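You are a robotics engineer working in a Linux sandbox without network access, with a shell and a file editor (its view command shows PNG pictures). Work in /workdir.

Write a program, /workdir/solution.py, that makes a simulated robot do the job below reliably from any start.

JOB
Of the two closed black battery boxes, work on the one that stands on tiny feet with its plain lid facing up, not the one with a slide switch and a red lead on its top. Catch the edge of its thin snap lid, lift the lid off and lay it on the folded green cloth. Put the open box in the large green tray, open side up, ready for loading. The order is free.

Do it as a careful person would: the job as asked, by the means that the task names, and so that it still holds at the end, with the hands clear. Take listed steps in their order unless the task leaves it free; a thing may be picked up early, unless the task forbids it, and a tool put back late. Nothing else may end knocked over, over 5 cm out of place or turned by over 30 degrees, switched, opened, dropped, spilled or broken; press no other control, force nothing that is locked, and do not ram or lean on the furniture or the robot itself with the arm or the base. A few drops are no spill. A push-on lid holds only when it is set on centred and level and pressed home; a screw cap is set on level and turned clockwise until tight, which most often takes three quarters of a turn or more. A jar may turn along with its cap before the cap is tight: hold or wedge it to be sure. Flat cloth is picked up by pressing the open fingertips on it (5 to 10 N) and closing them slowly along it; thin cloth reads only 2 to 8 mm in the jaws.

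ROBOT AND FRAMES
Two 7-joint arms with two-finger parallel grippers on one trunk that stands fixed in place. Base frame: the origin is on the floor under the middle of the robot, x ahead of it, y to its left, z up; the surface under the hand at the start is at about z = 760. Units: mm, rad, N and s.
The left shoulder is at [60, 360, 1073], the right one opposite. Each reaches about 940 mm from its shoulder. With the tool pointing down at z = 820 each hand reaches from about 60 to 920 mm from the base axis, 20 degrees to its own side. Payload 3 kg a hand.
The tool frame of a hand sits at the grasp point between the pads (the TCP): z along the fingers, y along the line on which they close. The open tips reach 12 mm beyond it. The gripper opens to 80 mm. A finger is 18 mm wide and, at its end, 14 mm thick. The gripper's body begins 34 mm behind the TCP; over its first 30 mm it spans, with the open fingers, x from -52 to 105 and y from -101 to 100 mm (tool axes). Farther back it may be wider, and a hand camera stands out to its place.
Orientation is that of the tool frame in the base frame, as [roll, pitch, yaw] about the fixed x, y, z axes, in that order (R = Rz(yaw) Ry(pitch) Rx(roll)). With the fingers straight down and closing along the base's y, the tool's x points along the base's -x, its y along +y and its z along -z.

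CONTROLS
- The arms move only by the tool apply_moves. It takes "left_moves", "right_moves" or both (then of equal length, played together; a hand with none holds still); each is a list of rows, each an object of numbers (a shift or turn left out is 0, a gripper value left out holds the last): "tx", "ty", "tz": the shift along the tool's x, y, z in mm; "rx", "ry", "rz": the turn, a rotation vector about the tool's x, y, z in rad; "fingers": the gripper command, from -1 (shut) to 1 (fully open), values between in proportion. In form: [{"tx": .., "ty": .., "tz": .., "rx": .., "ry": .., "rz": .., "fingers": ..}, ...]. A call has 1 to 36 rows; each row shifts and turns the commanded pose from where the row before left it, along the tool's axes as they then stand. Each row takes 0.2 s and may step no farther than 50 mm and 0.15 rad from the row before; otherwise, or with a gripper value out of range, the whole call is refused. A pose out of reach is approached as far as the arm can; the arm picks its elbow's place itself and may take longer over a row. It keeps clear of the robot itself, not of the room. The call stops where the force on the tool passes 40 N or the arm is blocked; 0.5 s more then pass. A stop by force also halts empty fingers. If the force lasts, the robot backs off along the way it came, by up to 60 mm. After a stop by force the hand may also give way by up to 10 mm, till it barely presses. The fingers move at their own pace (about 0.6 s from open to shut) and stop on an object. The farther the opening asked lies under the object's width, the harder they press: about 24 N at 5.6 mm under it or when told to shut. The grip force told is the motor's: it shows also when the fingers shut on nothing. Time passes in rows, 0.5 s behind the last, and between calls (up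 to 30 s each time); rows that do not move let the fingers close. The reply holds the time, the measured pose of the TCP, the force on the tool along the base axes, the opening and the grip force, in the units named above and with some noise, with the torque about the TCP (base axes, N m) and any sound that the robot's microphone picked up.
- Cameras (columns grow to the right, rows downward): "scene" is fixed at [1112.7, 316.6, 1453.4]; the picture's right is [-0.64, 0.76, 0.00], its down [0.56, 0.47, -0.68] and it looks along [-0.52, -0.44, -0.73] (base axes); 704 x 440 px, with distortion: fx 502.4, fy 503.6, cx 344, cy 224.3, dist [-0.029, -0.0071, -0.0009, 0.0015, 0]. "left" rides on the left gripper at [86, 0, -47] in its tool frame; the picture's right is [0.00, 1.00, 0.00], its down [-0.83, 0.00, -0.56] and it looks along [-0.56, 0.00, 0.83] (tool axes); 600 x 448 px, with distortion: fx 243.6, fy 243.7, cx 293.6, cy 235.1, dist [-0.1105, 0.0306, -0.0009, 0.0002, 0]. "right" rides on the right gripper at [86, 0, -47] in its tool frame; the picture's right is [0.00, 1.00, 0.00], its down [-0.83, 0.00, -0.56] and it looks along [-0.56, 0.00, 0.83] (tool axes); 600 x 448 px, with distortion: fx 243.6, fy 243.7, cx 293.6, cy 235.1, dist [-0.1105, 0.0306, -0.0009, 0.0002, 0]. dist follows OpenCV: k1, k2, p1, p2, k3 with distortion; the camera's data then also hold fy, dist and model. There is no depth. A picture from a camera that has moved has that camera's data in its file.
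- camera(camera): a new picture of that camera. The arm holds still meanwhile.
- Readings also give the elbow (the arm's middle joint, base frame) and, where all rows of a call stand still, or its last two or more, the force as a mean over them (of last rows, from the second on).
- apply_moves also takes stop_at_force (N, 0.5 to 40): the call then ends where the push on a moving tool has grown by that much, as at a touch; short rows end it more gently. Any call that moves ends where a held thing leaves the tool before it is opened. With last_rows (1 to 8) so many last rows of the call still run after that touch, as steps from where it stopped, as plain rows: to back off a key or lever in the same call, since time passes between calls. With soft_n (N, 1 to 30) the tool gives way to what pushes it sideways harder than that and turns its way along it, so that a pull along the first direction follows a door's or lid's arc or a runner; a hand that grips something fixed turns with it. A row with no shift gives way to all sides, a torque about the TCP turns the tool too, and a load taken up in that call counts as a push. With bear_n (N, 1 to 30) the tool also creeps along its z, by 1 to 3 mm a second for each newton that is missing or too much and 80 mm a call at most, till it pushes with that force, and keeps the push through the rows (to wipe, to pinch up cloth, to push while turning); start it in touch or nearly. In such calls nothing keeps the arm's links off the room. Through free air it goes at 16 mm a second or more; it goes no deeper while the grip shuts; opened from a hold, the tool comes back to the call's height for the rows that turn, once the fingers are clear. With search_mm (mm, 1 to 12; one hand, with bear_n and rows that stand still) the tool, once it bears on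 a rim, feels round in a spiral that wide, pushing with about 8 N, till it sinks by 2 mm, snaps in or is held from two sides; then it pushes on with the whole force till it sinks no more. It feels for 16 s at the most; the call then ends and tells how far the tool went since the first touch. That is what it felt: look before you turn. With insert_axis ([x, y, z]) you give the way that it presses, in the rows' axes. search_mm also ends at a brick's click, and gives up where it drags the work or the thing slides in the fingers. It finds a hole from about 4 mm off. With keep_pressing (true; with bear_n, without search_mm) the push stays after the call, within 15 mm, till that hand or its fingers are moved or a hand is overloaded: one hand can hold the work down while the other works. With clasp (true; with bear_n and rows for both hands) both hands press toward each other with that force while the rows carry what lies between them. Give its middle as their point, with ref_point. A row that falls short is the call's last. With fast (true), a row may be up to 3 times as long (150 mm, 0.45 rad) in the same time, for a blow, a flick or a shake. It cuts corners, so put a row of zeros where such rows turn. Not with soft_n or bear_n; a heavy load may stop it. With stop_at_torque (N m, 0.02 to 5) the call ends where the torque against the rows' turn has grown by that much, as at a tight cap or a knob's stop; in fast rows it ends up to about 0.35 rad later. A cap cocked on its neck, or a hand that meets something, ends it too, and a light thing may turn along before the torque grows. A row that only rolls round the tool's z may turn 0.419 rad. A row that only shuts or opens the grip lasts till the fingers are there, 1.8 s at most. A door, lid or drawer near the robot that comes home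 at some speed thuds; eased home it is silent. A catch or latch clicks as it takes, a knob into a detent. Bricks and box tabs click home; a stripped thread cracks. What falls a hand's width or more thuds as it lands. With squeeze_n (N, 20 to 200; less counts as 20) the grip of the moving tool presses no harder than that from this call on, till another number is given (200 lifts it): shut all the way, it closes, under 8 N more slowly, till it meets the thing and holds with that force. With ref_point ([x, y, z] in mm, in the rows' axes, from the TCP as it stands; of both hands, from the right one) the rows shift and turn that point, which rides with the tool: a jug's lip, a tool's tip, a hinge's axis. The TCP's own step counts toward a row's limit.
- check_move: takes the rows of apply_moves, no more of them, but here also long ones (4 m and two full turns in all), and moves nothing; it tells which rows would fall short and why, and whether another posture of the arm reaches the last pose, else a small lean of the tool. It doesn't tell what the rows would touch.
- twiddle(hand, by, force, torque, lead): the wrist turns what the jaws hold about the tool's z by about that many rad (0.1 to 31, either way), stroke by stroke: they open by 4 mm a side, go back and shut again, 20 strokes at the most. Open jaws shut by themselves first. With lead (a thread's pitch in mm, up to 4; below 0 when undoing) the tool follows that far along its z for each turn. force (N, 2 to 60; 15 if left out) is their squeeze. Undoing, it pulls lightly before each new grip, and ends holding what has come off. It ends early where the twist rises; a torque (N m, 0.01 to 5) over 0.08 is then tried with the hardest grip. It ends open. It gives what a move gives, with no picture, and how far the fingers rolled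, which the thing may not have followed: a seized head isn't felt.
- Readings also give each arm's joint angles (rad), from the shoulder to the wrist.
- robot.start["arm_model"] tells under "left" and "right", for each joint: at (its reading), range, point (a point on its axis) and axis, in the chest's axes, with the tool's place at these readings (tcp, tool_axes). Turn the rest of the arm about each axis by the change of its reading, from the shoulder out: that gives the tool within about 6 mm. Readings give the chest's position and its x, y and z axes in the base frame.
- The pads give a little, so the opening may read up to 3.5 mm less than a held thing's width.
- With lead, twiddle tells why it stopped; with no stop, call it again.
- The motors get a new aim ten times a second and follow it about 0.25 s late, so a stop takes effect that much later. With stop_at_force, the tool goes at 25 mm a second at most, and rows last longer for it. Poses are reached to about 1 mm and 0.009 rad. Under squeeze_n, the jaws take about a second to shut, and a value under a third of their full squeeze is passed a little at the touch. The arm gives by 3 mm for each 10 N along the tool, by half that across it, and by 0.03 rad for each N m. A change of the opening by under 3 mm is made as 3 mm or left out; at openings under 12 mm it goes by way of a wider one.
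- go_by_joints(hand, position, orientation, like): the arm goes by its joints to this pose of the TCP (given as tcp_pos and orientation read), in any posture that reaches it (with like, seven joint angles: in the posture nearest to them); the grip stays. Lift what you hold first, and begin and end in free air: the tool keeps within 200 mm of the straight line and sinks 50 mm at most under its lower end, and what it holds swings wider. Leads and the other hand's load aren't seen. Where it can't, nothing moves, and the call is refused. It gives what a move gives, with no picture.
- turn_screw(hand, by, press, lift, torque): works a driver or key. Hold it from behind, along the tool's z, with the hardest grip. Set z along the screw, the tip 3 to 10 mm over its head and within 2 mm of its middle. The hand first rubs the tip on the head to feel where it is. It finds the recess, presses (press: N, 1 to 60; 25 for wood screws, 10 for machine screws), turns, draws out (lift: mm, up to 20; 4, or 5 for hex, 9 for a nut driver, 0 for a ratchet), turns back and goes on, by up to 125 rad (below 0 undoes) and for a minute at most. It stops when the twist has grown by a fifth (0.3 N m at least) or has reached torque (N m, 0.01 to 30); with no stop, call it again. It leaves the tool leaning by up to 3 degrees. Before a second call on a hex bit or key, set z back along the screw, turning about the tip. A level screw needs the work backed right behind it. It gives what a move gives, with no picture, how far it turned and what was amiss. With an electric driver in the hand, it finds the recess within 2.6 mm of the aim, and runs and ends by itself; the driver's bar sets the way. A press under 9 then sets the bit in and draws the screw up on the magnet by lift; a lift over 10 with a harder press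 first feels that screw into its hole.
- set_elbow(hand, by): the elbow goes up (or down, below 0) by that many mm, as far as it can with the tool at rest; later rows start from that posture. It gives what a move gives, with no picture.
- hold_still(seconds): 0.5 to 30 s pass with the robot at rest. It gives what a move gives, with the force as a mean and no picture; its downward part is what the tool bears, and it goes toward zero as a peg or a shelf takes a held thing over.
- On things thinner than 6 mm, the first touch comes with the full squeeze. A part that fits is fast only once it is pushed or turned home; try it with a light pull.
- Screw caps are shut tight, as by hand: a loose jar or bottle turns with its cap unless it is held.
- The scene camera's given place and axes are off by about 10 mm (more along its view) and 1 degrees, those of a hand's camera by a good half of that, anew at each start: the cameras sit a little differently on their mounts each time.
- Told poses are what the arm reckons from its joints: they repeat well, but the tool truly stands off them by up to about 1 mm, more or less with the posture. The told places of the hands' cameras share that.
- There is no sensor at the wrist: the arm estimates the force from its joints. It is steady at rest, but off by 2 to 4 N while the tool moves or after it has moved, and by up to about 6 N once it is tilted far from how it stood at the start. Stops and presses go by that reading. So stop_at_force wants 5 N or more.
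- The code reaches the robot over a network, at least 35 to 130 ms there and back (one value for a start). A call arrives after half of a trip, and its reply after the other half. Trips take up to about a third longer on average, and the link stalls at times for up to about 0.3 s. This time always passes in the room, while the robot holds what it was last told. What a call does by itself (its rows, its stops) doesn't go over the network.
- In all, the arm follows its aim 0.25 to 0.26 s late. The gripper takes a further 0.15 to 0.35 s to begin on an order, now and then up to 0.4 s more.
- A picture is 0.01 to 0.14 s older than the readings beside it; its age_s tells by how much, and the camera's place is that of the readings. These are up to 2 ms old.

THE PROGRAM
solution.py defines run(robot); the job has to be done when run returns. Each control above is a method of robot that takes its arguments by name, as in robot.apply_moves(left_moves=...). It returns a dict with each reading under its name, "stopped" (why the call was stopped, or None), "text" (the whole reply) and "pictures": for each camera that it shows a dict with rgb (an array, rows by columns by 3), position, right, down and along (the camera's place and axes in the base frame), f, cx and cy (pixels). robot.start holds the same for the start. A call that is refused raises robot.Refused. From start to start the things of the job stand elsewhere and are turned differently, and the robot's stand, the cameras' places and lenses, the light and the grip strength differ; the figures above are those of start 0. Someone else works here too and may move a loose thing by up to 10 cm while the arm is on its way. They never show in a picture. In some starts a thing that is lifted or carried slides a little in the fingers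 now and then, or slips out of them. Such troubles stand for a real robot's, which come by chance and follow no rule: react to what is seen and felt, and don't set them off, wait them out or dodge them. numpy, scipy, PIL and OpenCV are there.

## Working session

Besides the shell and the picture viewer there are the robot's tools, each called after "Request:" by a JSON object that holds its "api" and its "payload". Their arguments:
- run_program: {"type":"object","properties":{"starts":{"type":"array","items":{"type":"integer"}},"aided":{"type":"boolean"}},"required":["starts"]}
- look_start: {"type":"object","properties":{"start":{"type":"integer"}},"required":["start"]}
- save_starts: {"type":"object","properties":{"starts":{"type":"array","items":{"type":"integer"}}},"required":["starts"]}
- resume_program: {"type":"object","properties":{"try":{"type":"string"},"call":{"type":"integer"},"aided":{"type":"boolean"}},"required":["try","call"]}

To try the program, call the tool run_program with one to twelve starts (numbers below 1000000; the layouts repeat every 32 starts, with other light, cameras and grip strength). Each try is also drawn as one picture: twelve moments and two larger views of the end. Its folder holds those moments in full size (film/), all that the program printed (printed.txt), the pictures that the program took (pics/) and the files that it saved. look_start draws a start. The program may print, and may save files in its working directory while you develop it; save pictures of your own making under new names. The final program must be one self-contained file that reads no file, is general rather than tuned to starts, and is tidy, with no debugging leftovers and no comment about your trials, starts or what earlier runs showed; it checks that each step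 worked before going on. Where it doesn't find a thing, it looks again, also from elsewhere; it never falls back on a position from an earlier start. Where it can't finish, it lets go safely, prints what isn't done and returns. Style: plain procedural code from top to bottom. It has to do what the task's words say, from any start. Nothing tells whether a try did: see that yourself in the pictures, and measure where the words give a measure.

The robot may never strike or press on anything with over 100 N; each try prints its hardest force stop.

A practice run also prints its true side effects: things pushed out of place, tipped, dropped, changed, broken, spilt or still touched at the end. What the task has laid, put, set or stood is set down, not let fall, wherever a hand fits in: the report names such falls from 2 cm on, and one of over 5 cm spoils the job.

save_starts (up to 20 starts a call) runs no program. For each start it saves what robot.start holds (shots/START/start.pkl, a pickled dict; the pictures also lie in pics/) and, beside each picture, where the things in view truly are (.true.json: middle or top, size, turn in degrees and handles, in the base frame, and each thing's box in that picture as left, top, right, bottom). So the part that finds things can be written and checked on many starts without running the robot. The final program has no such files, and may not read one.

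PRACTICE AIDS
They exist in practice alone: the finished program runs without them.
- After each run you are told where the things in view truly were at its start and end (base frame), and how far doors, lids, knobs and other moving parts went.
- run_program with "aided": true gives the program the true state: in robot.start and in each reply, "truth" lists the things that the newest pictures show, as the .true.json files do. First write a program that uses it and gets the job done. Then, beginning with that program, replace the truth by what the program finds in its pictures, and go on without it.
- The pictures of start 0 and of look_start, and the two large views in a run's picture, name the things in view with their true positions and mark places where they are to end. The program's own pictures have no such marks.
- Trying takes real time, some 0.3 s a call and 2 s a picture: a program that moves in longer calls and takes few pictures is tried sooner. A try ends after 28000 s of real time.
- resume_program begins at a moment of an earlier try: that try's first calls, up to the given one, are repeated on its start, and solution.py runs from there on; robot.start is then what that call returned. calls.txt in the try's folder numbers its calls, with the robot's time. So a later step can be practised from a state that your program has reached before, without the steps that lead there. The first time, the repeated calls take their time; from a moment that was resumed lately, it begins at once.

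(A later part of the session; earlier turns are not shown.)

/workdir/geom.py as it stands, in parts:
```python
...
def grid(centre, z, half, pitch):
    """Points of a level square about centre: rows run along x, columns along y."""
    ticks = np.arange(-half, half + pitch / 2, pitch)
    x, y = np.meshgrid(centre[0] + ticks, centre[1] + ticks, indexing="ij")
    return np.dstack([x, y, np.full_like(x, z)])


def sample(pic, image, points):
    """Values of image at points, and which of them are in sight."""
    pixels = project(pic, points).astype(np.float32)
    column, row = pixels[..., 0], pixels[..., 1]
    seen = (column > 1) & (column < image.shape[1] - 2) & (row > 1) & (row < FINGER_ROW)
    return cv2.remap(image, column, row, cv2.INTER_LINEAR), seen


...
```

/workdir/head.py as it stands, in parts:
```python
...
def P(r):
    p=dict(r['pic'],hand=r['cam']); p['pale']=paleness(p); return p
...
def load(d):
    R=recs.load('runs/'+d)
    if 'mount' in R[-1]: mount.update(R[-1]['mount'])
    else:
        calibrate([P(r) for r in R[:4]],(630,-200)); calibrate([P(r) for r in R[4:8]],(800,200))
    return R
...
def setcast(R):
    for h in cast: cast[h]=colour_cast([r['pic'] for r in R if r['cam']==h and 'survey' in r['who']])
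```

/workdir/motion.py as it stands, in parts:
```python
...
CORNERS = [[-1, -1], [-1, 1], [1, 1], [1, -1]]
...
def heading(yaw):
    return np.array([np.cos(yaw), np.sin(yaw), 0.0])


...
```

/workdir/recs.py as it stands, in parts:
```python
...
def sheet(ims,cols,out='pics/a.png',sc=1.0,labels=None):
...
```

```bash
cd /workdir && sed -n 421,900p job.py; cat dbg.py
```

```text
        if holding(hand) and not arrived:
            bring_aside(robot, hand)
    places["box"] = np.array([*tool(hand)[0][:2], TABLE_Z + BOX[2], tool(hand)[1][0], 0, 0, BOX[1]])
    return set_down(robot, hand, 34 if face == "side" else 20) and arrived


def underside_way(robot, pose):
    """Looks at both flanks of the box that lies on its side. Gives the direction in which the one with the switch faces."""
    yaw, unlike = grip_yaw("right", pose, pose[3]), {}
    for way in (-1, 1):
        pic = view(robot, "right", pose, 170, (yaw, VIEW_TURN["right"][1]), 110 * way)
        middle = pose[:3] + way * pose[6] / 2 * heading(yaw + np.pi / 2) - [0, 0, 12]
        marks = face_marks(pic, np.array([*middle, yaw, 0, np.pi / 2, BOX[1] - 3]))
        log("  flank", way, *[round(float(m), 3) for m in marks])
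        unlike[way] = np.abs(np.log(np.maximum(marks[1:], 0.01) / [0.08, 0.3])).sum()
    return yaw + min(unlike, key=unlike.get) * np.pi / 2


def tip_over(robot, pose):
    """Takes the box that lies on its side by its ends, tilts it past its balance toward its underside, and lets it settle."""
    hand, way = "right", underside_way(robot, pose)
    yaw = grip_yaw(hand, pose, way)
    first, last = np.radians(-8 + np.array([23, -23]) * np.cos(yaw - way))
    grip = pose[:3] - 7 * axes(yaw, first)[:, 2]
    edge = pose[:3] + pose[6] / 2 * heading(way) - [0, 0, BOX[1]]
    tilted = edge - 20 * heading(way) + axes(yaw, last) @ axes(yaw, first).T @ (grip - edge)
    travel(robot, hand, grip + [0, 0, 40], (yaw, first), 80)
    if move(robot, hand, grip, (yaw, first), step=5, stop_at_force=6):
        fingers(robot, hand, 0, squeeze_n=20)
        if holding(hand) and move(robot, hand, grip + [0, 0, 10], (yaw, first), step=5):
            move(robot, hand, tilted + [0, 0, 10], (yaw, last), step=4)
            move(robot, hand, tilted + [0, 0, 1], (yaw, last), step=2, stop_at_force=5)
    let_go(robot, hand)


def settle(robot, hand, place, turn):
    """Brings the TCP's height to within about a tenth of a millimetre."""
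    move(robot, hand, place, turn, step=3)
    for _ in range(10):
        here, lean = tool(hand)
        if abs(here[2] - place[2]) < 0.11:
            return
        move(robot, hand, here + 0.7 * (place - here), lean + 0.5 * wrap(np.array([*turn, 0]) - lean))


def feel_top(robot, hand, pose, turn):
    """Touches the lid's top with the fingertips close together. Gives the TCP's height there, or None if it is amiss."""
    x, y, top = pose[:3]
    move(robot, hand, [x, y, top + TIP + 9], turn, gap=15, step=15)
    for _ in range(2):
        if tool(hand)[0][2] > top + TIP + 3:
            move(robot, hand, [x, y, top + TIP - 6], turn, step=0.6, stop_at_force=5)
    if not now["stopped"] or abs(tool(hand)[0][2] - TIP - top) > 5:
        return None
    for push in (4,) if now["unsnapped"] else (12, 4):
        play(robot, hand, [{}] * 8, bear_n=push)
    return tool(hand)[0][2]


def lift_lid(robot, pose):
    """Catches the lid's edges at the seam with the fingertips and lifts it off. Tells whether the hand has it."""
    hand = "right"
    pose = hover(robot, hand, pose, [0, 0, 68], (grip_yaw(hand, pose, pose[3]), 0), 42)
    if pose is None:
        return False
    turn, (x, y) = (grip_yaw(hand, pose, pose[3]), 0), pose[:2]
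    touch = feel_top(robot, hand, pose, turn)
    if touch is None:
        rise(robot, hand)
        return False
    move(robot, hand, [x, y, touch + 6], turn)
    seam, loose = list(SEAM_DEPTHS), list(LOOSE_DEPTHS)
    while seam and (loose or not now["unsnapped"]):
        depth = (loose if now["unsnapped"] else seam).pop(0)
        fingers(robot, hand, 42)
        settle(robot, hand, np.array([x, y, touch - depth]), turn)
        z = tool(hand)[0][2]
        fingers(robot, hand, 0, squeeze_n=200)
        log("  pinch", round(touch, 1), depth, round(touch - z, 2), round(touch - tool(hand)[0][2], 2), now["right_finger_gap"], now["unsnapped"])
        if now["right_finger_gap"] < BOX[1] - 4:
            break
        if now["unsnapped"] or not seam:
            before = dark_reach(look(robot, hand))[0]
            if not (move(robot, hand, [x, y, LID_Z], turn, step=4) and holding(hand)):
                return holding(hand)
            grown = dark_reach(look(robot, hand))[0] - before
            log("  lift", before, grown, now["right_finger_gap"])
            if grown > 14:
                return True
            if not move(robot, hand, [x, y, touch - depth + 0.5], turn, step=2, stop_at_force=8):
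                break
    let_go(robot, hand)
    return False


def draw_lid(robot, hand, pose, box):
    """Draws the loose lid under one fingertip to where it has more room. In the tray, the other finger props the wall behind."""
    tray = places["tray"]
    quarter = min(range(4), key=lambda k: clutter(pose, 35 * heading(tray["yaw"] + k * np.pi / 2), box))
    way = tray["yaw"] + quarter * np.pi / 2
    frame = np.array([heading(way), heading(way + np.pi / 2)])
    spot, opening, advance = pose[:3] - 8 * frame[0], 0, 35
    if within("tray", pose, 0):
        room = np.roll(GREEN_SIZE["tray"][:2], quarter) / 2 - [28, 18]
        local = frame[:, :2] @ (spot[:2] - tray["at"])
        spot += (np.clip(local, -room, room) - local) @ frame
        slack = max(local[0] + room[0], 0)
        opening = min(slack + advance, 75)
        advance = max(opening - slack, 0)
    sign = np.sin(way - grip_yaw(hand, spot, way + np.pi / 2))
    log("  draw", np.round(spot, 1), round(np.degrees(way)), opening, advance)
    _, z = come_down_on(robot, hand, spot, way + np.pi / 2, 3, 0.1 * sign)
    if z < spot[2] + TIP + 9:
        rows = [{"ty": sign * (advance - opening / 2) / 12, "fingers": (3 + opening * i / 12) / 40 - 1} for i in range(1, 13)]
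        play(robot, hand, rows + [{}, {}], bear_n=4)
    places["lid"] = spot + advance * frame[0]
    rise(robot, hand)


def pick_lid(robot, hand, pose, box):
    """Takes up the loose lid by two edges where the fingers have room. Tells whether the hand has it."""
    first, second, score = best_grip(pose, box)
    middle, yaw = (first + second) / 2, np.arctan2(*(second - first)[1::-1]) + np.pi / 2
    log("  plan", round(score, 1), np.round(middle, 1), round(np.degrees(yaw)), round(apart(first, second)))
    if score > -4:
        turn, z = come_down_on(robot, hand, middle, yaw, min(apart(first, second) + 10, 80))
    if score <= -4 or z > middle[2] + TIP + 2:
        draw_lid(robot, hand, pose, box)
        return False
    if now["stopped"] and z > TABLE_Z + TIP + 10 and apart(middle, box) < 60:
        settle(robot, hand, np.array([*middle[:2], z + 0.6]), turn[:2])
    fingers(robot, hand, 0, squeeze_n=20)
    log("  picked", round(z - TIP - middle[2], 1), now[hand + "_finger_gap"])
    lowest = min(face_points(pose, CORNERS)[:, 2].min(), z - TIP)
    if holding(hand):
        move(robot, hand, [*middle[:2], z + RIM_Z + 14 - lowest], turn, step=5)
    return holding(hand)


def lay_lid(robot, hand):
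    """Lays the held lid in the middle of the cloth; the left hand lays it where the right one can take it."""
    (_, _, z), turn = tool(hand)
    arrived = False
    for _ in range(2):
        if holding(hand) and not arrived:
            on_edge = now[hand + "_finger_gap"] < 10
            height = np.array([0, 0, max(z, RIM_Z + TIP + 14) + 35 * on_edge])
            if height[2] > tool(hand)[0][2] + 3:
                move(robot, hand, [*tool(hand)[0][:2], height[2]], turn, step=10)
            arrived = carry(robot, hand, "cloth", height, turn) if hand == "right" else bring_aside(robot, hand)
    places["lid"] = tool(hand)[0]
    set_down(robot, hand, TIP)


def prepare(robot):
    """Calibrates both hand cameras and finds the tray, the cloth and the box."""
    pics = survey(robot, "right")
    locate_green(robot, "tray", pics, (620, -150))
    locate_green(robot, "cloth", pics, (620, -330))
    rest(robot, "right")
    pick_out_box(robot, survey(robot, "left"), LOOKOUTS[0])
    places["lead"] = 0.0
    log("  mount", *[np.round(mount[h] * [1, 1, 1, 57, 57, 57], 1) for h in mount], places["tray"]["at"], places["cloth"]["at"], places["box"], len(places["others"]))


def work(robot):
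    """Looks at how things stand and does the next step, until the box is open in the tray and the lid on the cloth."""
    stood, misses = False, 0
    for _ in range(ROUNDS):
        face, box = seek_box(robot)
        if apart(box, places["tray"]["at"]) < 200:
            locate_green(robot, "tray", [view(robot, "right", places["tray"]["at"], 260)], places["tray"]["at"])
        lid = seek_lid(robot, box) if face == "hollow" or apart(places.get("lid", box), box) > 150 else None
        if lid is not None:
            face = "underside" if face == "plain" else face
            locate_green(robot, "cloth", [view(robot, "right", places["cloth"]["at"], 260)], places["cloth"]["at"])
            done["the lid lies on the cloth"] = lies_on("cloth", lid)
        done["the open box stands in the tray"] = face == "hollow" and stood and lies_on("tray", box)
        roomy = stood and within("tray", face_points(box, np.multiply(CORNERS, [0.5, 76 / box[6]])), -3).all()
        if lid is not None and not lies_on("cloth", lid):
            if pick_lid(robot, hand_for(lid), lid, box):
                lay_lid(robot, hand_for(lid))
        elif done["the open box stands in the tray"]:
            return
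        elif face == "side" and roomy and within("tray", face_points(box, np.multiply(CORNERS, [1, 4.6])), -5).all():
            tip_over(robot, box)
        elif face != "plain" or not (roomy and lies_on("tray", box)) or misses == 3:
            stood, misses = move_box(robot, face, box), 0
        elif lift_lid(robot, box):
            lay_lid(robot, "right")
        else:
            misses += 1


def run(robot):
    now.update(robot.start, unsnapped=False, regrips=0)
    done.update({"the lid lies on the cloth": False, "the open box stands in the tray": False})
    try:
        prepare(robot)
        work(robot)
    except (RuntimeError, robot.Refused) as trouble:
        print("Stopped:", trouble)
    for hand in ("left", "right"):
        set_down(robot, hand)
        rest(robot, hand)
    for goal, reached in done.items():
        print("Done:" if reached else "NOT done:", goal)


import pickle as _pk
_run = run
np.set_printoptions(precision=1, suppress=True, linewidth=300)
_recs = []
def log(*a):
    open('log.txt', 'a').write(' '.join(str(x) for x in a) + '\n')
class _Spy:
    def __init__(s, r):
        s.r = r; s.start = r.start; s.Refused = r.Refused; s.n = 0
    def __getattr__(s, name):
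        def f(**kw):
            out = getattr(s.r, name)(**kw)
            if name != 'check_move': s.n += 1
            import sys
            fr = sys._getframe(1); who = []
            while fr and fr.f_code.co_name != 'run':
                if fr.f_code.co_name not in ('play', 'move'): who.append(fr.f_code.co_name)
                fr = fr.f_back
            who = '/'.join(who[::-1]).replace('work/', '').replace('/look', '').replace('/view', '')
            if name == 'camera':
                c = kw['camera']; p = out['pictures'][c]
                k = len(_recs)
                tr = [t for t in out.get('truth', []) if any(w in t['name'] for w in ('footed', 'cloth', 'kit tray', 'flat battery box', 'lead'))]
                _recs.append(dict(call=s.n, cam=c, who=who, truth=tr, mount=dict(mount), places=dict(places), pic={a: b for a, b in p.items() if a != 'rgb'}, jpg=cv2.imencode('.png', p['rgb'])[1],
                                  read={a: b for a, b in out.items() if a not in ('pictures', 'truth', 'text')}))
                _pk.dump(_recs[-1], open(f'rec{k:03d}.pkl', 'wb'))
                log(s.n, 'PIC', k, c[0], who, *[(t['name'][15:], [int(v) for v in t['centre']], int(t['yaw']), t['tilt']) for t in tr if 'footed battery' in t['name'] and 'yaw' in t])
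            elif name == 'apply_moves':
                h = 'left' if 'left_moves' in kw else 'right'
                log(s.n, h[0], who, out['clock'], out[h + '_tcp_pos'], out[h + '_orientation'], out[h + '_force'], 'g', out[h + '_finger_gap'], out[h + '_gripper_force'],
                    (out['stopped'] or '').split('):')[-1][:45], *[l for l in out['text'].split('\n') if l.startswith('heard')])
            return out
        return f
def run(robot):
    import builtins
    globals()['print'] = lambda *a: (builtins.print(*a), log('PRINT', *a))
    _run(_Spy(robot))
```

```bash
cd /workdir && cat t_hold.py; cat head.py; cat res.py; cat lg.sh; cat sum.sh; cat ed.py; cat top.py; cat recs.py; ls runs | tail -30
```

```text
exec(open('head.py').read())
import glob,re
def carried(pose, before, after):
    turn = axes(*after[1]) @ axes(*before[1]).T
    angles = Rotation.from_matrix(turn @ face_axes(pose)).as_euler("ZYX")
    return np.array([*after[0] + turn @ (pose[:3] - before[0]), *angles, pose[6]])
def tl(l,h):
    a=re.findall(r'\[([^]]*)\]',l); now[h+'_tcp_pos']=eval(a[0]); now[h+'_orientation']=eval(a[1]); return tool(h)
for d in sorted(glob.glob('runs/0*_start*')):
    if d[5:8] not in ('024','038','048','031','049'): continue
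    L=open(d+'/log.txt').read().split('\n'); R=None
    if d[5:8]!='049': pose=None
    else:
        pose=np.array([812.4,172.3,777.6,*np.radians([176,.5,0]),32]); before=tl('[802.6,173.2,778.6] [3.14,-0.433,-0.064]','left'); L=['8 l x [795.5,63.2,821.3] [3.142,-0.431,-0.072] g 3']+L
    for i,l in enumerate(L):
        if l.startswith('  hover'):
            a=re.findall(r'\[([^]]*)\]',l); pose=np.array([*map(float,a[0].split()),*np.radians(list(map(float,a[1].split()))),32])
        if re.match(r'\d+ l move_box/fingers',l): before=tl(l,'left')
        if re.match(r'\d+ l .* g ',l): after=tl(l,'left')
        if 'PIC' in l and ('stand_in_tray/carry' in l or 'look' in l) and ' l ' in l:
            R=R or load(d[5:]); r=R[int(l.split()[2])]; p=P(r)
            e=carried(pose,before,after)
            c=project(p,face_points(e,np.dstack(np.meshgrid(np.linspace(-1,1,200),[-1,1])))); c=[q[np.abs(q[:,1]-292).argmin(),0] for q in c]; w=abs(c[0]-c[1])
            t=re.findall(r"\('(box|box lid)', \[\d+, -?\d+, (\d+)\], -?\d+, (\d+)",l)
            print(d[5:],dark_reach(p)[1],round(w),round(dark_reach(p)[1]/w,2),[int(c) for a,b,c in t][-1:],end=' | ')
for f in ('motion','geom','vision','job'): exec(open(f+'.py').read())
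import recs,time,pickle
np.set_printoptions(precision=1,suppress=True,linewidth=200)
log=print
def P(r):
    p=dict(r['pic'],hand=r['cam']); p['pale']=paleness(p); return p
def T(r,n):
    for t in r['truth']:
        if t['name']==n and 'yaw' in t: return np.array(t.get('centre',t.get('top'))),t['yaw']
def load(d):
    R=recs.load('runs/'+d)
    if 'mount' in R[-1]: mount.update(R[-1]['mount'])
    else:
        calibrate([P(r) for r in R[:4]],(630,-200)); calibrate([P(r) for r in R[4:8]],(800,200))
    return R
def crop(p,c,h=60,sc=3,pale=False):
    u=project(p,c).round().astype(int); im=p['rgb'] if not pale else np.uint8(np.clip((p['pale']-3)*90,0,255))
    im=cv2.getRectSubPix(im,(2*h,2*h),(float(u[0]),float(u[1])))
    if not pale: im=(255*(im/255)**0.6).astype(np.uint8)
    return cv2.resize(im,None,fx=sc,fy=sc,interpolation=cv2.INTER_CUBIC)
def setcast(R):
    for h in cast: cast[h]=colour_cast([r['pic'] for r in R if r['cam']==h and 'survey' in r['who']])
# res.py RUN CALL [xfile]: build solution.py that resumes work() with the state recorded before CALL
import sys,recs,pickle,base64,subprocess
d,c=sys.argv[1],int(sys.argv[2])
R=recs.load('runs/'+d)
r=[r for r in R if r['call']<=c][-1]
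s=base64.b64encode(pickle.dumps((r['mount'],r['places'],{h:__import__('head').colour_cast([q['pic'] for q in R if q['cam']==h and 'survey' in q['who']]) for h in ('left','right')}))).decode()
UNS=not __import__("os").environ.get("SNAP")
x=f'''
def prepare(robot):
    import pickle,base64
    m,p,c=pickle.loads(base64.b64decode("{s}"))
    mount.update(m); cast.update(c); places.update(p); now.update(unsnapped={UNS})
    play(robot,'right',[{{}}])
'''+''.join(open(f).read() for f in sys.argv[3:])
open('/tmp/xr.py','w').write(x); subprocess.run(['bash','mkx.sh','/tmp/xr.py'])
#!/bin/bash
# ./lg.sh RUNDIR FROMCALL NLINES : compact log
sed -n "/^$2 /,\$p" runs/$1/log.txt | grep -vE '^[0-9]+ [lr] \S*(travel|settle) ' | sed -E 's/the force on the tool changed by as much as/TOUCH/; s/, /,/g; s/seek_(box|lid)\/sightings\///; s/^([0-9]+ [lr] \S+) [0-9.]+ /\1 /; s/ +/ /g; s/PIC [0-9]+ //; s/\(.box lid.,/(lid/; s/\(.box.,/(box/' | awk '!/ inspect /||(n++%2==0)' | cut -c1-150 | head -${3:-60}
#!/bin/bash
# one line per start of a run: sequence of actions + sounds
for d in runs/$1_start*; do echo "${d:5}: $(python3 - $d <<'P'
import sys,re
out=[];last=None
for l in open(sys.argv[1]+'/log.txt'):
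    m=re.match(r'(\d+) [lr] (\S+)',l)
    if m:
        a=[w for w in m[2].split('/') if w in("move_box","lift_lid",'lay_lid','pick_lid','draw_lid','tip_over','turn_over','shift_box','bring_aside','seek_box','seek_lid')]
        a=a[-1] if a else last
        if a!=last and not (a or '').startswith('seek'): out.append(f'{a}@{m[1]}')
        last=a
        if 'left the' in l or 'leaves' in l or 'slip' in l: out.append('LOST@'+m[1]+'z'+l.split(']')[0].split()[-1])
        if 'heard' in l: out.append('('+l.split('heard:')[1].strip()+')')
    elif l.startswith('  pinch'): out.append('p'+l.split()[2])
    elif l.startswith('PRINT'): out.append(l[6:24].strip())
    elif l.startswith('RES'): out.append('\n  '+l.strip())
print(' '.join(out))
P
)"; done
s=open('job.py').read()
def sub(a,b):
    global s
    assert s.count(a)==1,(a,s.count(a))
    s=s.replace(a,b)
def fun(name,text):
    global s
    a=s.index('def '+name+'('); b=s.find('\n\n\ndef ',a); b=len(s)-1 if b<0 else b
    s=s[:a]+text.strip('\n')+s[b:]
def save(): open('job.py','w').write(s)
import sys
exec(open('head.py').read())
ims=[];L=[]
for a in sys.argv[2:]:
    d,_,sel=a.partition(':')
    R=load(d)
    I=[r for r in R if r['cam']=='right' and 'inspect' in r['who']][::2]
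    for k in (map(int,sel.split(',')) if sel else [0]):
        if k>=len(I): continue
        r=I[k]; p=P(r); c=r['places']['tray']['at']
        im=sample(p,p['rgb'],grid(c,770,125,1.0))[0][::-1,::-1]
        ims.append((255*(im/255)**0.7).astype(np.uint8)); L.append(f"{d[9:]} c{r['call']}")
recs.sheet(ims,int(sys.argv[1]),labels=L)
import pickle,glob,cv2,numpy as np
def load(d):
    out=[]
    for f in sorted(glob.glob(d+'/rec*.pkl')):
        r=pickle.load(open(f,'rb')); r['pic']['rgb']=cv2.imdecode(r['jpg'],1); out.append(r)
    return out
def sheet(ims,cols,out='pics/a.png',sc=1.0,labels=None):
    ims=[cv2.resize(np.ascontiguousarray(i),None,fx=sc,fy=sc,interpolation=cv2.INTER_AREA if sc<1 else cv2.INTER_CUBIC) for i in ims]
    ims=[i if i.ndim==3 else cv2.cvtColor(i,cv2.COLOR_GRAY2RGB) for i in ims]
    H=max(i.shape[0] for i in ims);W=max(i.shape[1] for i in ims); rows=(len(ims)+cols-1)//cols
    M=np.zeros((rows*H,cols*W,3),np.uint8)
    for k,i in enumerate(ims):
        if labels: cv2.putText(i,str(labels[k]),(3,13),0,0.45,(255,255,0),1)
        M[k//cols*H:k//cols*H+i.shape[0],k%cols*W:k%cols*W+i.shape[1]]=i
    cv2.imwrite(out,M[...,::-1])
if __name__=='__main__':
    import sys
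    sc,cols=float(sys.argv[1]),int(sys.argv[2]); ims=[];L=[]
    for a in sys.argv[3:]:
        d,ks=a.split(':'); R=load('runs/'+d)
        for k in ks.split(','):
            for j in (range(int(k.split('-')[0]),min(len(R),int(k.split('-')[1])+1)) if '-' in k[1:] else [int(k)]):
                ims.append(R[j]['pic']['rgb']); L.append(f"{d} {j} c{R[j]['call']}")
    sheet(ims,cols,sc=sc,labels=L)
042_start40
043_start40
044_start40
045_start40
046_start31
047_start31
048_start100
048_start101
048_start102
048_start103
048_start104
048_start105
048_start96
048_start97
048_start98
048_start99
049_start103
050_start96
051_start96
052_start96
053_start103
053_start106
053_start107
053_start108
053_start109
053_start110
053_start111
053_start112
053_start96
053_start98
```

```bash
cd /workdir && ./lg.sh 053_start108 150 90 | cut -c1-220
```

```text
150 r pick_lid [603.9,-185.0,815.6] [3.142,0.0,-1.758] [-1.0,-0.5,-0.6] g 66.8 16.5 
151 r lay_lid/carry [613.6,-242.8,815.1] [3.14,0.007,-1.754] [-0.3,-0.4,-0.2] g 54.9 0.0 the held thing left the tool; the commanded 
152 r lay_lid/set_down/let_go/rise [613.1,-242.7,835.8] [-3.141,0.007,-1.752] [-0.7,0.4,-1.5] g 26.9 0.0 
154 r inspect (box[569,-140,771],-110,0) (lid[611,-190,763],-101,0)
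 thing plain [ 611.3 -190. 762.7] [168.7 -1.4 0.8] 0.95 0.02 0.028 0.07
 thing hollow [ 570.6 -140.4 777.6] [160. -1.2 -3.2] 0.84 0.06 0.29 0.25
158 r view (box[569,-140,771],-110,0) (lid[611,-190,763],-101,0)
160 r inspect (box[569,-140,771],-110,0) (lid[611,-190,763],-101,0)
 thing plain [ 611.2 -189.9 762.8] [169.5 -3. 0.6] 0.89 0.03 0.039 0.1
 thing hollow [ 570.6 -140. 779.5] [159.4 0.6 2.4] 0.74 0.08 0.315 0.65
164 r view (box[569,-140,771],-110,0) (lid[611,-190,763],-101,0)
 plan -3.7 [ 611.2 -189.9 762.8] 259 68
166 r pick_lid/come_down_on/lower [610.2,-190.9,785.7] [3.138,-0.002,-1.759] [-0.8,0.2,-0.3] g 77.7 0.1 
167 r pick_lid/come_down_on/lower [610.9,-189.3,774.7] [3.14,-0.002,-1.761] [-2.1,-0.5,0.0] g 77.7 0.0 TOUCH 
168 r pick_lid/fingers [611.0,-189.4,774.7] [3.14,-0.002,-1.761] [-2.2,-0.7,-0.1] g 66.8 17.0 
 picked -0.1 66.8
169 r pick_lid [610.8,-190.8,815.7] [3.14,-0.002,-1.751] [-1.0,-0.1,-0.1] g 66.8 17.1 
170 r lay_lid/carry [635.1,-367.4,815.5] [3.14,-0.002,-1.751] [-1.2,-0.8,0.3] g 66.8 17.3 
171 r lay_lid/carry (box[566,-120,771],103,180) (lid[635,-368,804],-100,0)
172 r lay_lid/set_down/lower [635.3,-367.3,802.4] [3.14,-0.002,-1.751] [-0.6,0.0,-0.2] g 66.8 16.9 
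173 r lay_lid/set_down/lower [635.1,-367.3,792.7] [3.14,-0.002,-1.751] [-0.4,0.0,1.1] g 66.8 17.4 TOUCH 
174 r lay_lid/set_down/let_go/fingers [635.1,-367.3,792.7] [3.14,-0.002,-1.751] [-0.2,0.1,1.0] g 76.6 0.0 
175 r lay_lid/set_down/let_go/rise [634.7,-367.3,835.0] [3.14,-0.002,-1.751] [-0.3,-0.6,0.1] g 76.6 0.1 
177 r inspect (box[566,-120,771],103,180) (lid[635,-368,781],-100,0)
 thing underside [ 567.1 -119.9 775.3] [13.5 1.4 2. ] 0.99 0.03 0.052 0.4
181 r view (box[566,-120,771],103,180) (lid[635,-368,781],-100,0)
183 r inspect (box[566,-120,771],103,180) (lid[635,-368,781],-100,0)
 thing plain [ 636. -367.6 780.5] [169.7 -1.1 -0.7] 0.98 0.03 0.041 0.12
187 r view (box[566,-120,771],103,180) (lid[635,-368,781],-100,0)
189 r move_box/grip_box/hover (box[566,-120,771],103,180) (lid[635,-368,781],-100,0)
 hover [ 567.2 -119.9 775.4] [13.4 1.3 2. ] 0.84
190 r move_box/grip_box [586.2,-114.5,806.8] [-3.14,0.026,-2.908] [-1.3,0.1,0.0] g 41.6 0.0 
191 r move_box/grip_box [587.2,-114.4,800.6] [-3.141,0.026,-2.908] [-1.5,-0.1,1.9] g 41.6 0.1 TOUCH 
192 r move_box/grip_box [585.7,-115.4,806.0] [-3.14,0.026,-2.908] [-2.0,0.3,-0.7] g 41.6 0.0 
193 r move_box/grip_box/fingers [585.7,-115.4,806.0] [-3.14,0.026,-2.908] [-2.0,0.2,-0.7] g 58.8 0.1 
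194 r move_box/grip_box [585.4,-115.2,800.3] [-3.141,0.026,-2.908] [-1.1,0.3,1.6] g 58.8 0.1 TOUCH 
195 r move_box/grip_box/rise [586.5,-115.1,835.8] [3.14,0.021,-2.906] [-2.2,-0.6,-0.9] g 58.8 0.1 
197 r inspect (box[567,-118,771],103,180) (lid[635,-368,781],-100,0)
 thing underside [ 568. -117.5 775.2] [13.1 1. -0.1] 0.98 0.03 0.052 0.33
201 r view (box[567,-118,771],103,180) (lid[635,-368,781],-100,0)
203 r inspect (box[567,-118,771],103,180) (lid[635,-368,781],-100,0)
 thing plain [ 636.1 -367.5 780.6] [169.6 -1.2 -0.5] 1.0 0.03 0.04 0.12
207 r view (box[567,-118,771],103,180) (lid[635,-368,781],-100,0)
209 r move_box/grip_box/hover (box[567,-118,771],103,180) (lid[635,-368,781],-100,0)
 hover [ 568.3 -117.5 775.3] [13. 0.9 -0.1] 0.97
210 r move_box/grip_box [587.3,-113.8,806.2] [-3.14,0.014,-2.911] [-1.4,0.2,0.1] g 41.6 0.1 
211 r move_box/grip_box [588.0,-113.2,800.3] [3.141,0.014,-2.91] [-1.0,0.1,1.1] g 41.6 0.1 TOUCH 
212 r move_box/grip_box [587.6,-113.2,805.8] [-3.138,0.023,-2.911] [-0.5,0.0,-1.0] g 41.6 0.1 
213 r move_box/grip_box/fingers [587.6,-113.1,805.9] [-3.138,0.023,-2.92] [-0.1,0.1,-0.8] g 57.7 0.0 
214 r move_box/grip_box [587.3,-113.3,800.6] [3.141,0.021,-2.916] [-0.9,0.8,-1.0] g 57.7 0.1 TOUCH 
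215 r move_box/grip_box/rise [586.7,-113.1,834.9] [3.141,0.021,-2.914] [0.3,0.2,-0.1] g 57.7 0.1 
217 r inspect (box[568,-118,771],103,180) (lid[635,-368,781],-100,0)
 thing underside [ 568.4 -117.4 775.7] [12.9 1.4 -0.3] 0.99 0.02 0.051 0.32
221 r view (box[568,-118,771],103,180) (lid[635,-368,781],-100,0)
223 r inspect (box[568,-118,771],103,180) (lid[635,-368,781],-100,0)
 thing plain [ 636. -367.5 780.5] [-10.4 0.9 1. ] 1.0 0.02 0.04 0.12
227 r view (box[568,-118,771],103,180) (lid[635,-368,781],-100,0)
229 r move_box/grip_box/hover (box[568,-118,771],103,180) (lid[635,-368,781],-100,0)
 hover [ 568. -117.2 775.8] [13.1 1.3 -0.3] 1.0
230 r move_box/grip_box [587.0,-112.8,807.4] [3.138,0.028,-2.915] [-0.6,-0.2,0.5] g 41.6 0.0 
231 r move_box/grip_box [587.6,-112.3,800.2] [3.136,0.028,-2.915] [-1.9,0.3,1.4] g 41.6 0.0 TOUCH 
232 r move_box/grip_box [587.3,-113.0,806.5] [-3.138,0.026,-2.915] [-1.3,-0.7,0.0] g 41.6 0.0 
233 r move_box/grip_box/fingers [587.3,-113.0,806.5] [-3.138,0.026,-2.915] [-1.3,-0.8,0.0] g 57.7 0.0 
234 r move_box/grip_box [587.4,-112.9,800.7] [-3.14,0.024,-2.915] [-0.6,0.0,0.5] g 57.7 0.0 TOUCH 
235 r move_box/grip_box/rise [587.1,-113.4,835.3] [-3.141,0.021,-2.914] [-1.4,-0.7,-1.3] g 57.7 0.1 
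237 r inspect (box[568,-117,771],103,180) (lid[635,-368,781],-100,0)
 thing plain [ 569.3 -116.7 775.4] [12.8 1.4 -0.4] 1.0 0.02 0.049 0.33
241 r view (box[568,-117,771],103,180) (lid[635,-368,781],-100,0)
243 r inspect (box[568,-117,771],103,180) (lid[635,-368,781],-100,0)
 thing plain [ 636.2 -367.6 780.2] [169.5 -1. -0.8] 0.98 0.02 0.039 0.13
247 r view (box[568,-117,771],103,180) (lid[635,-368,781],-100,0)
249 r move_box/grip_box/hover (box[568,-117,771],103,180) (lid[635,-368,781],-100,0)
 hover [ 569.3 -116.6 775.5] [12.9 1.4 -0.4] 0.83
250 r move_box/grip_box [588.3,-113.0,806.7] [-3.142,0.03,-2.911] [-1.7,-1.1,0.1] g 41.6 0.1 
251 r move_box/grip_box [588.8,-112.0,800.2] [3.14,0.03,-2.917] [-1.7,0.0,0.5] g 41.6 0.1 TOUCH 
252 r move_box/grip_box [588.0,-113.0,806.0] [-3.136,0.019,-2.916] [-0.6,-0.9,0.0] g 41.6 0.1 
253 r move_box/grip_box/fingers [588.1,-113.0,805.9] [-3.136,0.019,-2.916] [-0.7,-0.9,0.0] g 57.7 0.0 
254 r move_box/grip_box [588.1,-112.5,800.7] [-3.138,0.019,-2.916] [-0.7,-0.3,0.7] g 57.7 0.1 TOUCH 
255 r move_box/grip_box/rise [588.3,-112.9,834.7] [-3.136,0.019,-2.916] [-0.3,-1.0,0.0] g 57.7 0.0 
257 r inspect (box[568,-114,771],102,180) (lid[635,-368,781],-100,0)
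 thing underside [ 568.9 -113.3 775.1] [192.1 -1.2 0. ] 0.97 0.02 0.051 0.3
261 r view (box[568,-114,771],102,180) (lid[635,-368,781],-100,0)
263 r inspect (box[568,-114,771],102,180) (lid[635,-368,781],-100,0)
 thing plain [ 636.2 -367.6 780.3] [169.7 -1.1 -0.8] 0.98 0.02 0.041 0.12
267 r view (box[568,-114,771],102,180) (lid[635,-368,781],-100,0)
269 r move_box/grip_box/hover (box[568,-114,771],102,180) (lid[635,-368,781],-100,0)
 hover [ 571.2 -112.6 775.1] [192.3 -1.2 -0. ] 0.89
270 r move_box/grip_box [590.6,-109.0,806.2] [-3.138,0.018,-2.929] [-1.8,0.5,-0.1] g 41.6 0.0 
271 r move_box/grip_box [591.1,-107.9,800.3] [3.139,0.019,-2.929] [-0.6,-0.3,1.5] g 41.6 0.3 TOUCH 
272 r move_box/grip_box [589.7,-109.2,805.2] [-3.14,0.019,-2.929] [-2.4,0.0,-0.7] g 41.6 0.2 
```

```bash
cd /workdir && cat > t_108.py <<'E'
exec(open('head.py').read())
R=load('053_start108'); setcast(R)
ims=[];L=[]
for r in R:
    if r['call'] in (158,164,181,187,201,261):
        p=P(r); c=r['places']['tray']['at']
        print(r['call'], r['places']['tray'], [ (t['name'],t.get('centre'),t.get('yaw')) for t in r['truth'] if 'tray' in t['name']])
        if 'view' in r['who'] and r['call'] in (158,181,201,261):
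            g=grid((620,-150),785,150,0.6)
            im=sample(p,p['rgb'],g)[0]
            im=(255*(im/255)**0.7).astype(np.uint8).copy()
            t=r['places']['tray']
            cs=np.array([[*t['at'],0]+a*108*heading(t['yaw'])+b*68*heading(t['yaw']+np.pi/2) for a,b in CORNERS])
            px=((cs[:,:2]-[620,-150]+150)/0.6)[:,::-1]
            cv2.polylines(im,[np.int32(px)],True,(255,0,0),1)
            ims.append(im[::-1,::-1]); L.append(r['call'])
recs.sheet(ims,2,labels=L)
E
python3 t_108.py
```

```text
158 {'share': 0.7873615622520447, 'yaw': np.float64(3.036872898470133), 'at': array([ 624. , -154.9])} [('kit tray', None, -6.0), ('kit tray', [624.0, -155.0, 774.0], -6.0)]
164 {'share': 0.7882304787635803, 'yaw': np.float64(3.036872898470133), 'at': array([ 624. , -154.9])} [('kit tray', None, -6.0)]
181 {'share': 0.7882304787635803, 'yaw': np.float64(3.036872898470133), 'at': array([ 624. , -154.9])} [('kit tray', None, -6.0), ('kit tray', [624.0, -155.0, 774.0], -6.0)]
187 {'share': 0.8551691174507141, 'yaw': np.float64(3.036872898470133), 'at': array([ 624. , -154.9])} [('kit tray', None, -6.0)]
201 {'share': 0.8551691174507141, 'yaw': np.float64(3.036872898470133), 'at': array([ 624. , -154.9])} [('kit tray', None, -6.0), ('kit tray', [626.0, -153.0, 774.0], -6.0)]
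261 {'share': 0.847223699092865, 'yaw': np.float64(3.036872898470133), 'at': array([ 627.3, -152.3])} [('kit tray', None, -5.0), ('kit tray', [629.0, -150.0, 774.0], -5.0)]
```

View /workdir/pics/a.png

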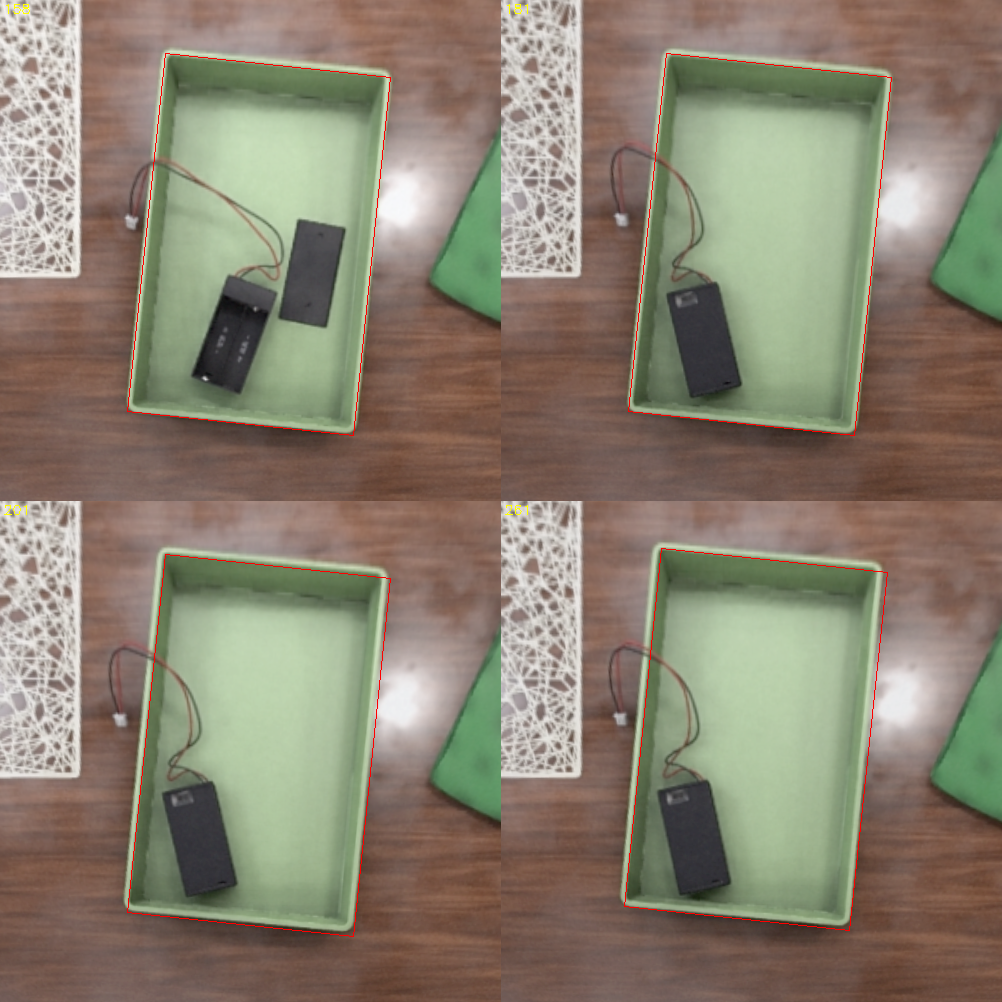

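```bash
cd /workdir; ./sum.sh 048 | cut -c1-700; echo; ./sum.sh 053 | cut -c1-700
```

```text
048_start100: move_box@22 lift_lid@45 (pop) p2.1 lay_lid@60 LOST@60z830.7 Done: the lid lies Done: the open box
048_start101: move_box@22 lift_lid@45 p2.1 (pop) p1.9 lay_lid@63 Done: the lid lies Done: the open box
048_start102: move_box@22 lift_lid@45 (pop) p2.1 lay_lid@58 Done: the lid lies Done: the open box
048_start103: move_box@22 (pop) (thud) pick_lid@71 lay_lid@76 LOST@76z814.5 pick_lid@90 lay_lid@95 move_box@114 Done: the lid lies Done: the open box
048_start104: move_box@22 (pop) (snap) lift_lid@45 (pop) p2.1 lay_lid@63 Done: the lid lies Done: the open box
048_start105: move_box@22 (pop) (snap) lift_lid@45 (pop) p2.1 lay_lid@58 Done: the lid lies Done: the open box
048_start96: move_box@29 LOST@34z821.6 move_box@40 move_box@68 bring_aside@82 move_box@83 move_box@91 bring_aside@104 move_box@105 move_box@120 bring_aside@134 move_box@135 move_box@150 bring_aside@164 move_box@165 move_box@180 bring_aside@194 move_box@195 move_box@203 bring_aside@216 move_box@217 move_box@225 bring_aside@238 move_box@239 move_box@247 bring_aside@260 move_box@261 move_box@276 bring_aside@290 move_box@291 move_box@306 bring_aside@320 move_box@321 move_box@336 bring_aside@350 move_box@351 move_box@366 bring_aside@380 move_box@381 move_box@389 bring_aside@402 move_box@403 move_box@418 bring_aside@432 move_box@433 move_box@441 bring_aside@454 move_box@455 move_box@463 bring_asid
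048_start97: move_box@22 lift_lid@45 (pop) p2.1 lay_lid@58 LOST@61z794.6 Done: the lid lies Done: the open box
048_start98: move_box@22 (pop) LOST@28z821.1 move_box@34 pick_lid@84 draw_lid@88 move_box@98 move_box@166 move_box@231 LOST@236z821.5 move_box@320 pick_lid@362 lay_lid@367 Done: the lid lies Done: the open box
048_start99: move_box@22 lift_lid@45 (pop) p2.1 lay_lid@63 Done: the lid lies Done: the open box

053_start103: move_box@22 move_box@38 (pop) (snap) move_box@54 move_box@70 lift_lid@98 p2.1 (pop) p1.9 lay_lid@125 Done: the lid lies Done: the open box
053_start106: move_box@22 (pop) (snap) move_box@38 move_box@54 move_box@70 (pop) (snap) lift_lid@97 (pop) p2.1 lay_lid@110 Done: the lid lies Done: the open box
053_start107: move_box@22 move_box@38 move_box@54 LOST@60z820.2 move_box@66 lift_lid@93 (pop) p2.1 lay_lid@114 Done: the lid lies Done: the open box
053_start108: move_box@22 LOST@28z821.0 move_box@34 move_box@50 LOST@56z820.9 move_box@62 LOST@68z821.8 move_box@74 (pop) LOST@80z823.1 (snap) move_box@86 (pop) (snap) lift_lid@114 (pop) p2.1 lay_lid@132 LOST@132z830.1 pick_lid@146 lay_lid@151 LOST@151z815.1 pick_lid@165 lay_lid@170 move_box@188 move_box@208 move_box@228 move_box@248 move_box@268 move_box@288 move_box@308 move_box@328 move_box@348 move_box@368 move_box@388 move_box@408 move_box@428 move_box@448 move_box@468 Done: the lid lies NOT done: the open
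053_start109: move_box@22 (pop) (snap) lift_lid@49 p2.1 (pop) p1.9 lay_lid@70 Done: the lid lies Done: the open box
053_start110: move_box@22 move_box@38 move_box@54 move_box@70 (pop) (snap) lift_lid@97 (pop) p2.1 lay_lid@112 Done: the lid lies Done: the open box
053_start111: move_box@22 (pop) (snap) lift_lid@49 p2.1 p1.9 (pop) p2.3 lay_lid@88 Done: the lid lies Done: the open box
053_start112: move_box@22 LOST@28z820.8 move_box@34 (pop) LOST@42z821.3 (snap) move_box@51 (pop) (snap) lift_lid@77 (pop) p2.1 LOST@89z811.4 lift_lid@97 p1.3 lay_lid@111 Done: the lid lies Done: the open box
053_start96: move_box@22 lift_lid@49 (pop) p2.1 LOST@64z818.3 lift_lid@72 p1.3 LOST@82z810.6 lift_lid@90 p1.3 LOST@106z809.4 move_box@114 lift_lid@138 p1.3 lay_lid@157 Done: the lid lies Done: the open box
053_start98: move_box@22 move_box@38 move_box@54 LOST@60z817.8 move_box@66 move_box@82 (pop) lift_lid@109 p1.3 lay_lid@121 Done: the lid lies Done: the open box
```

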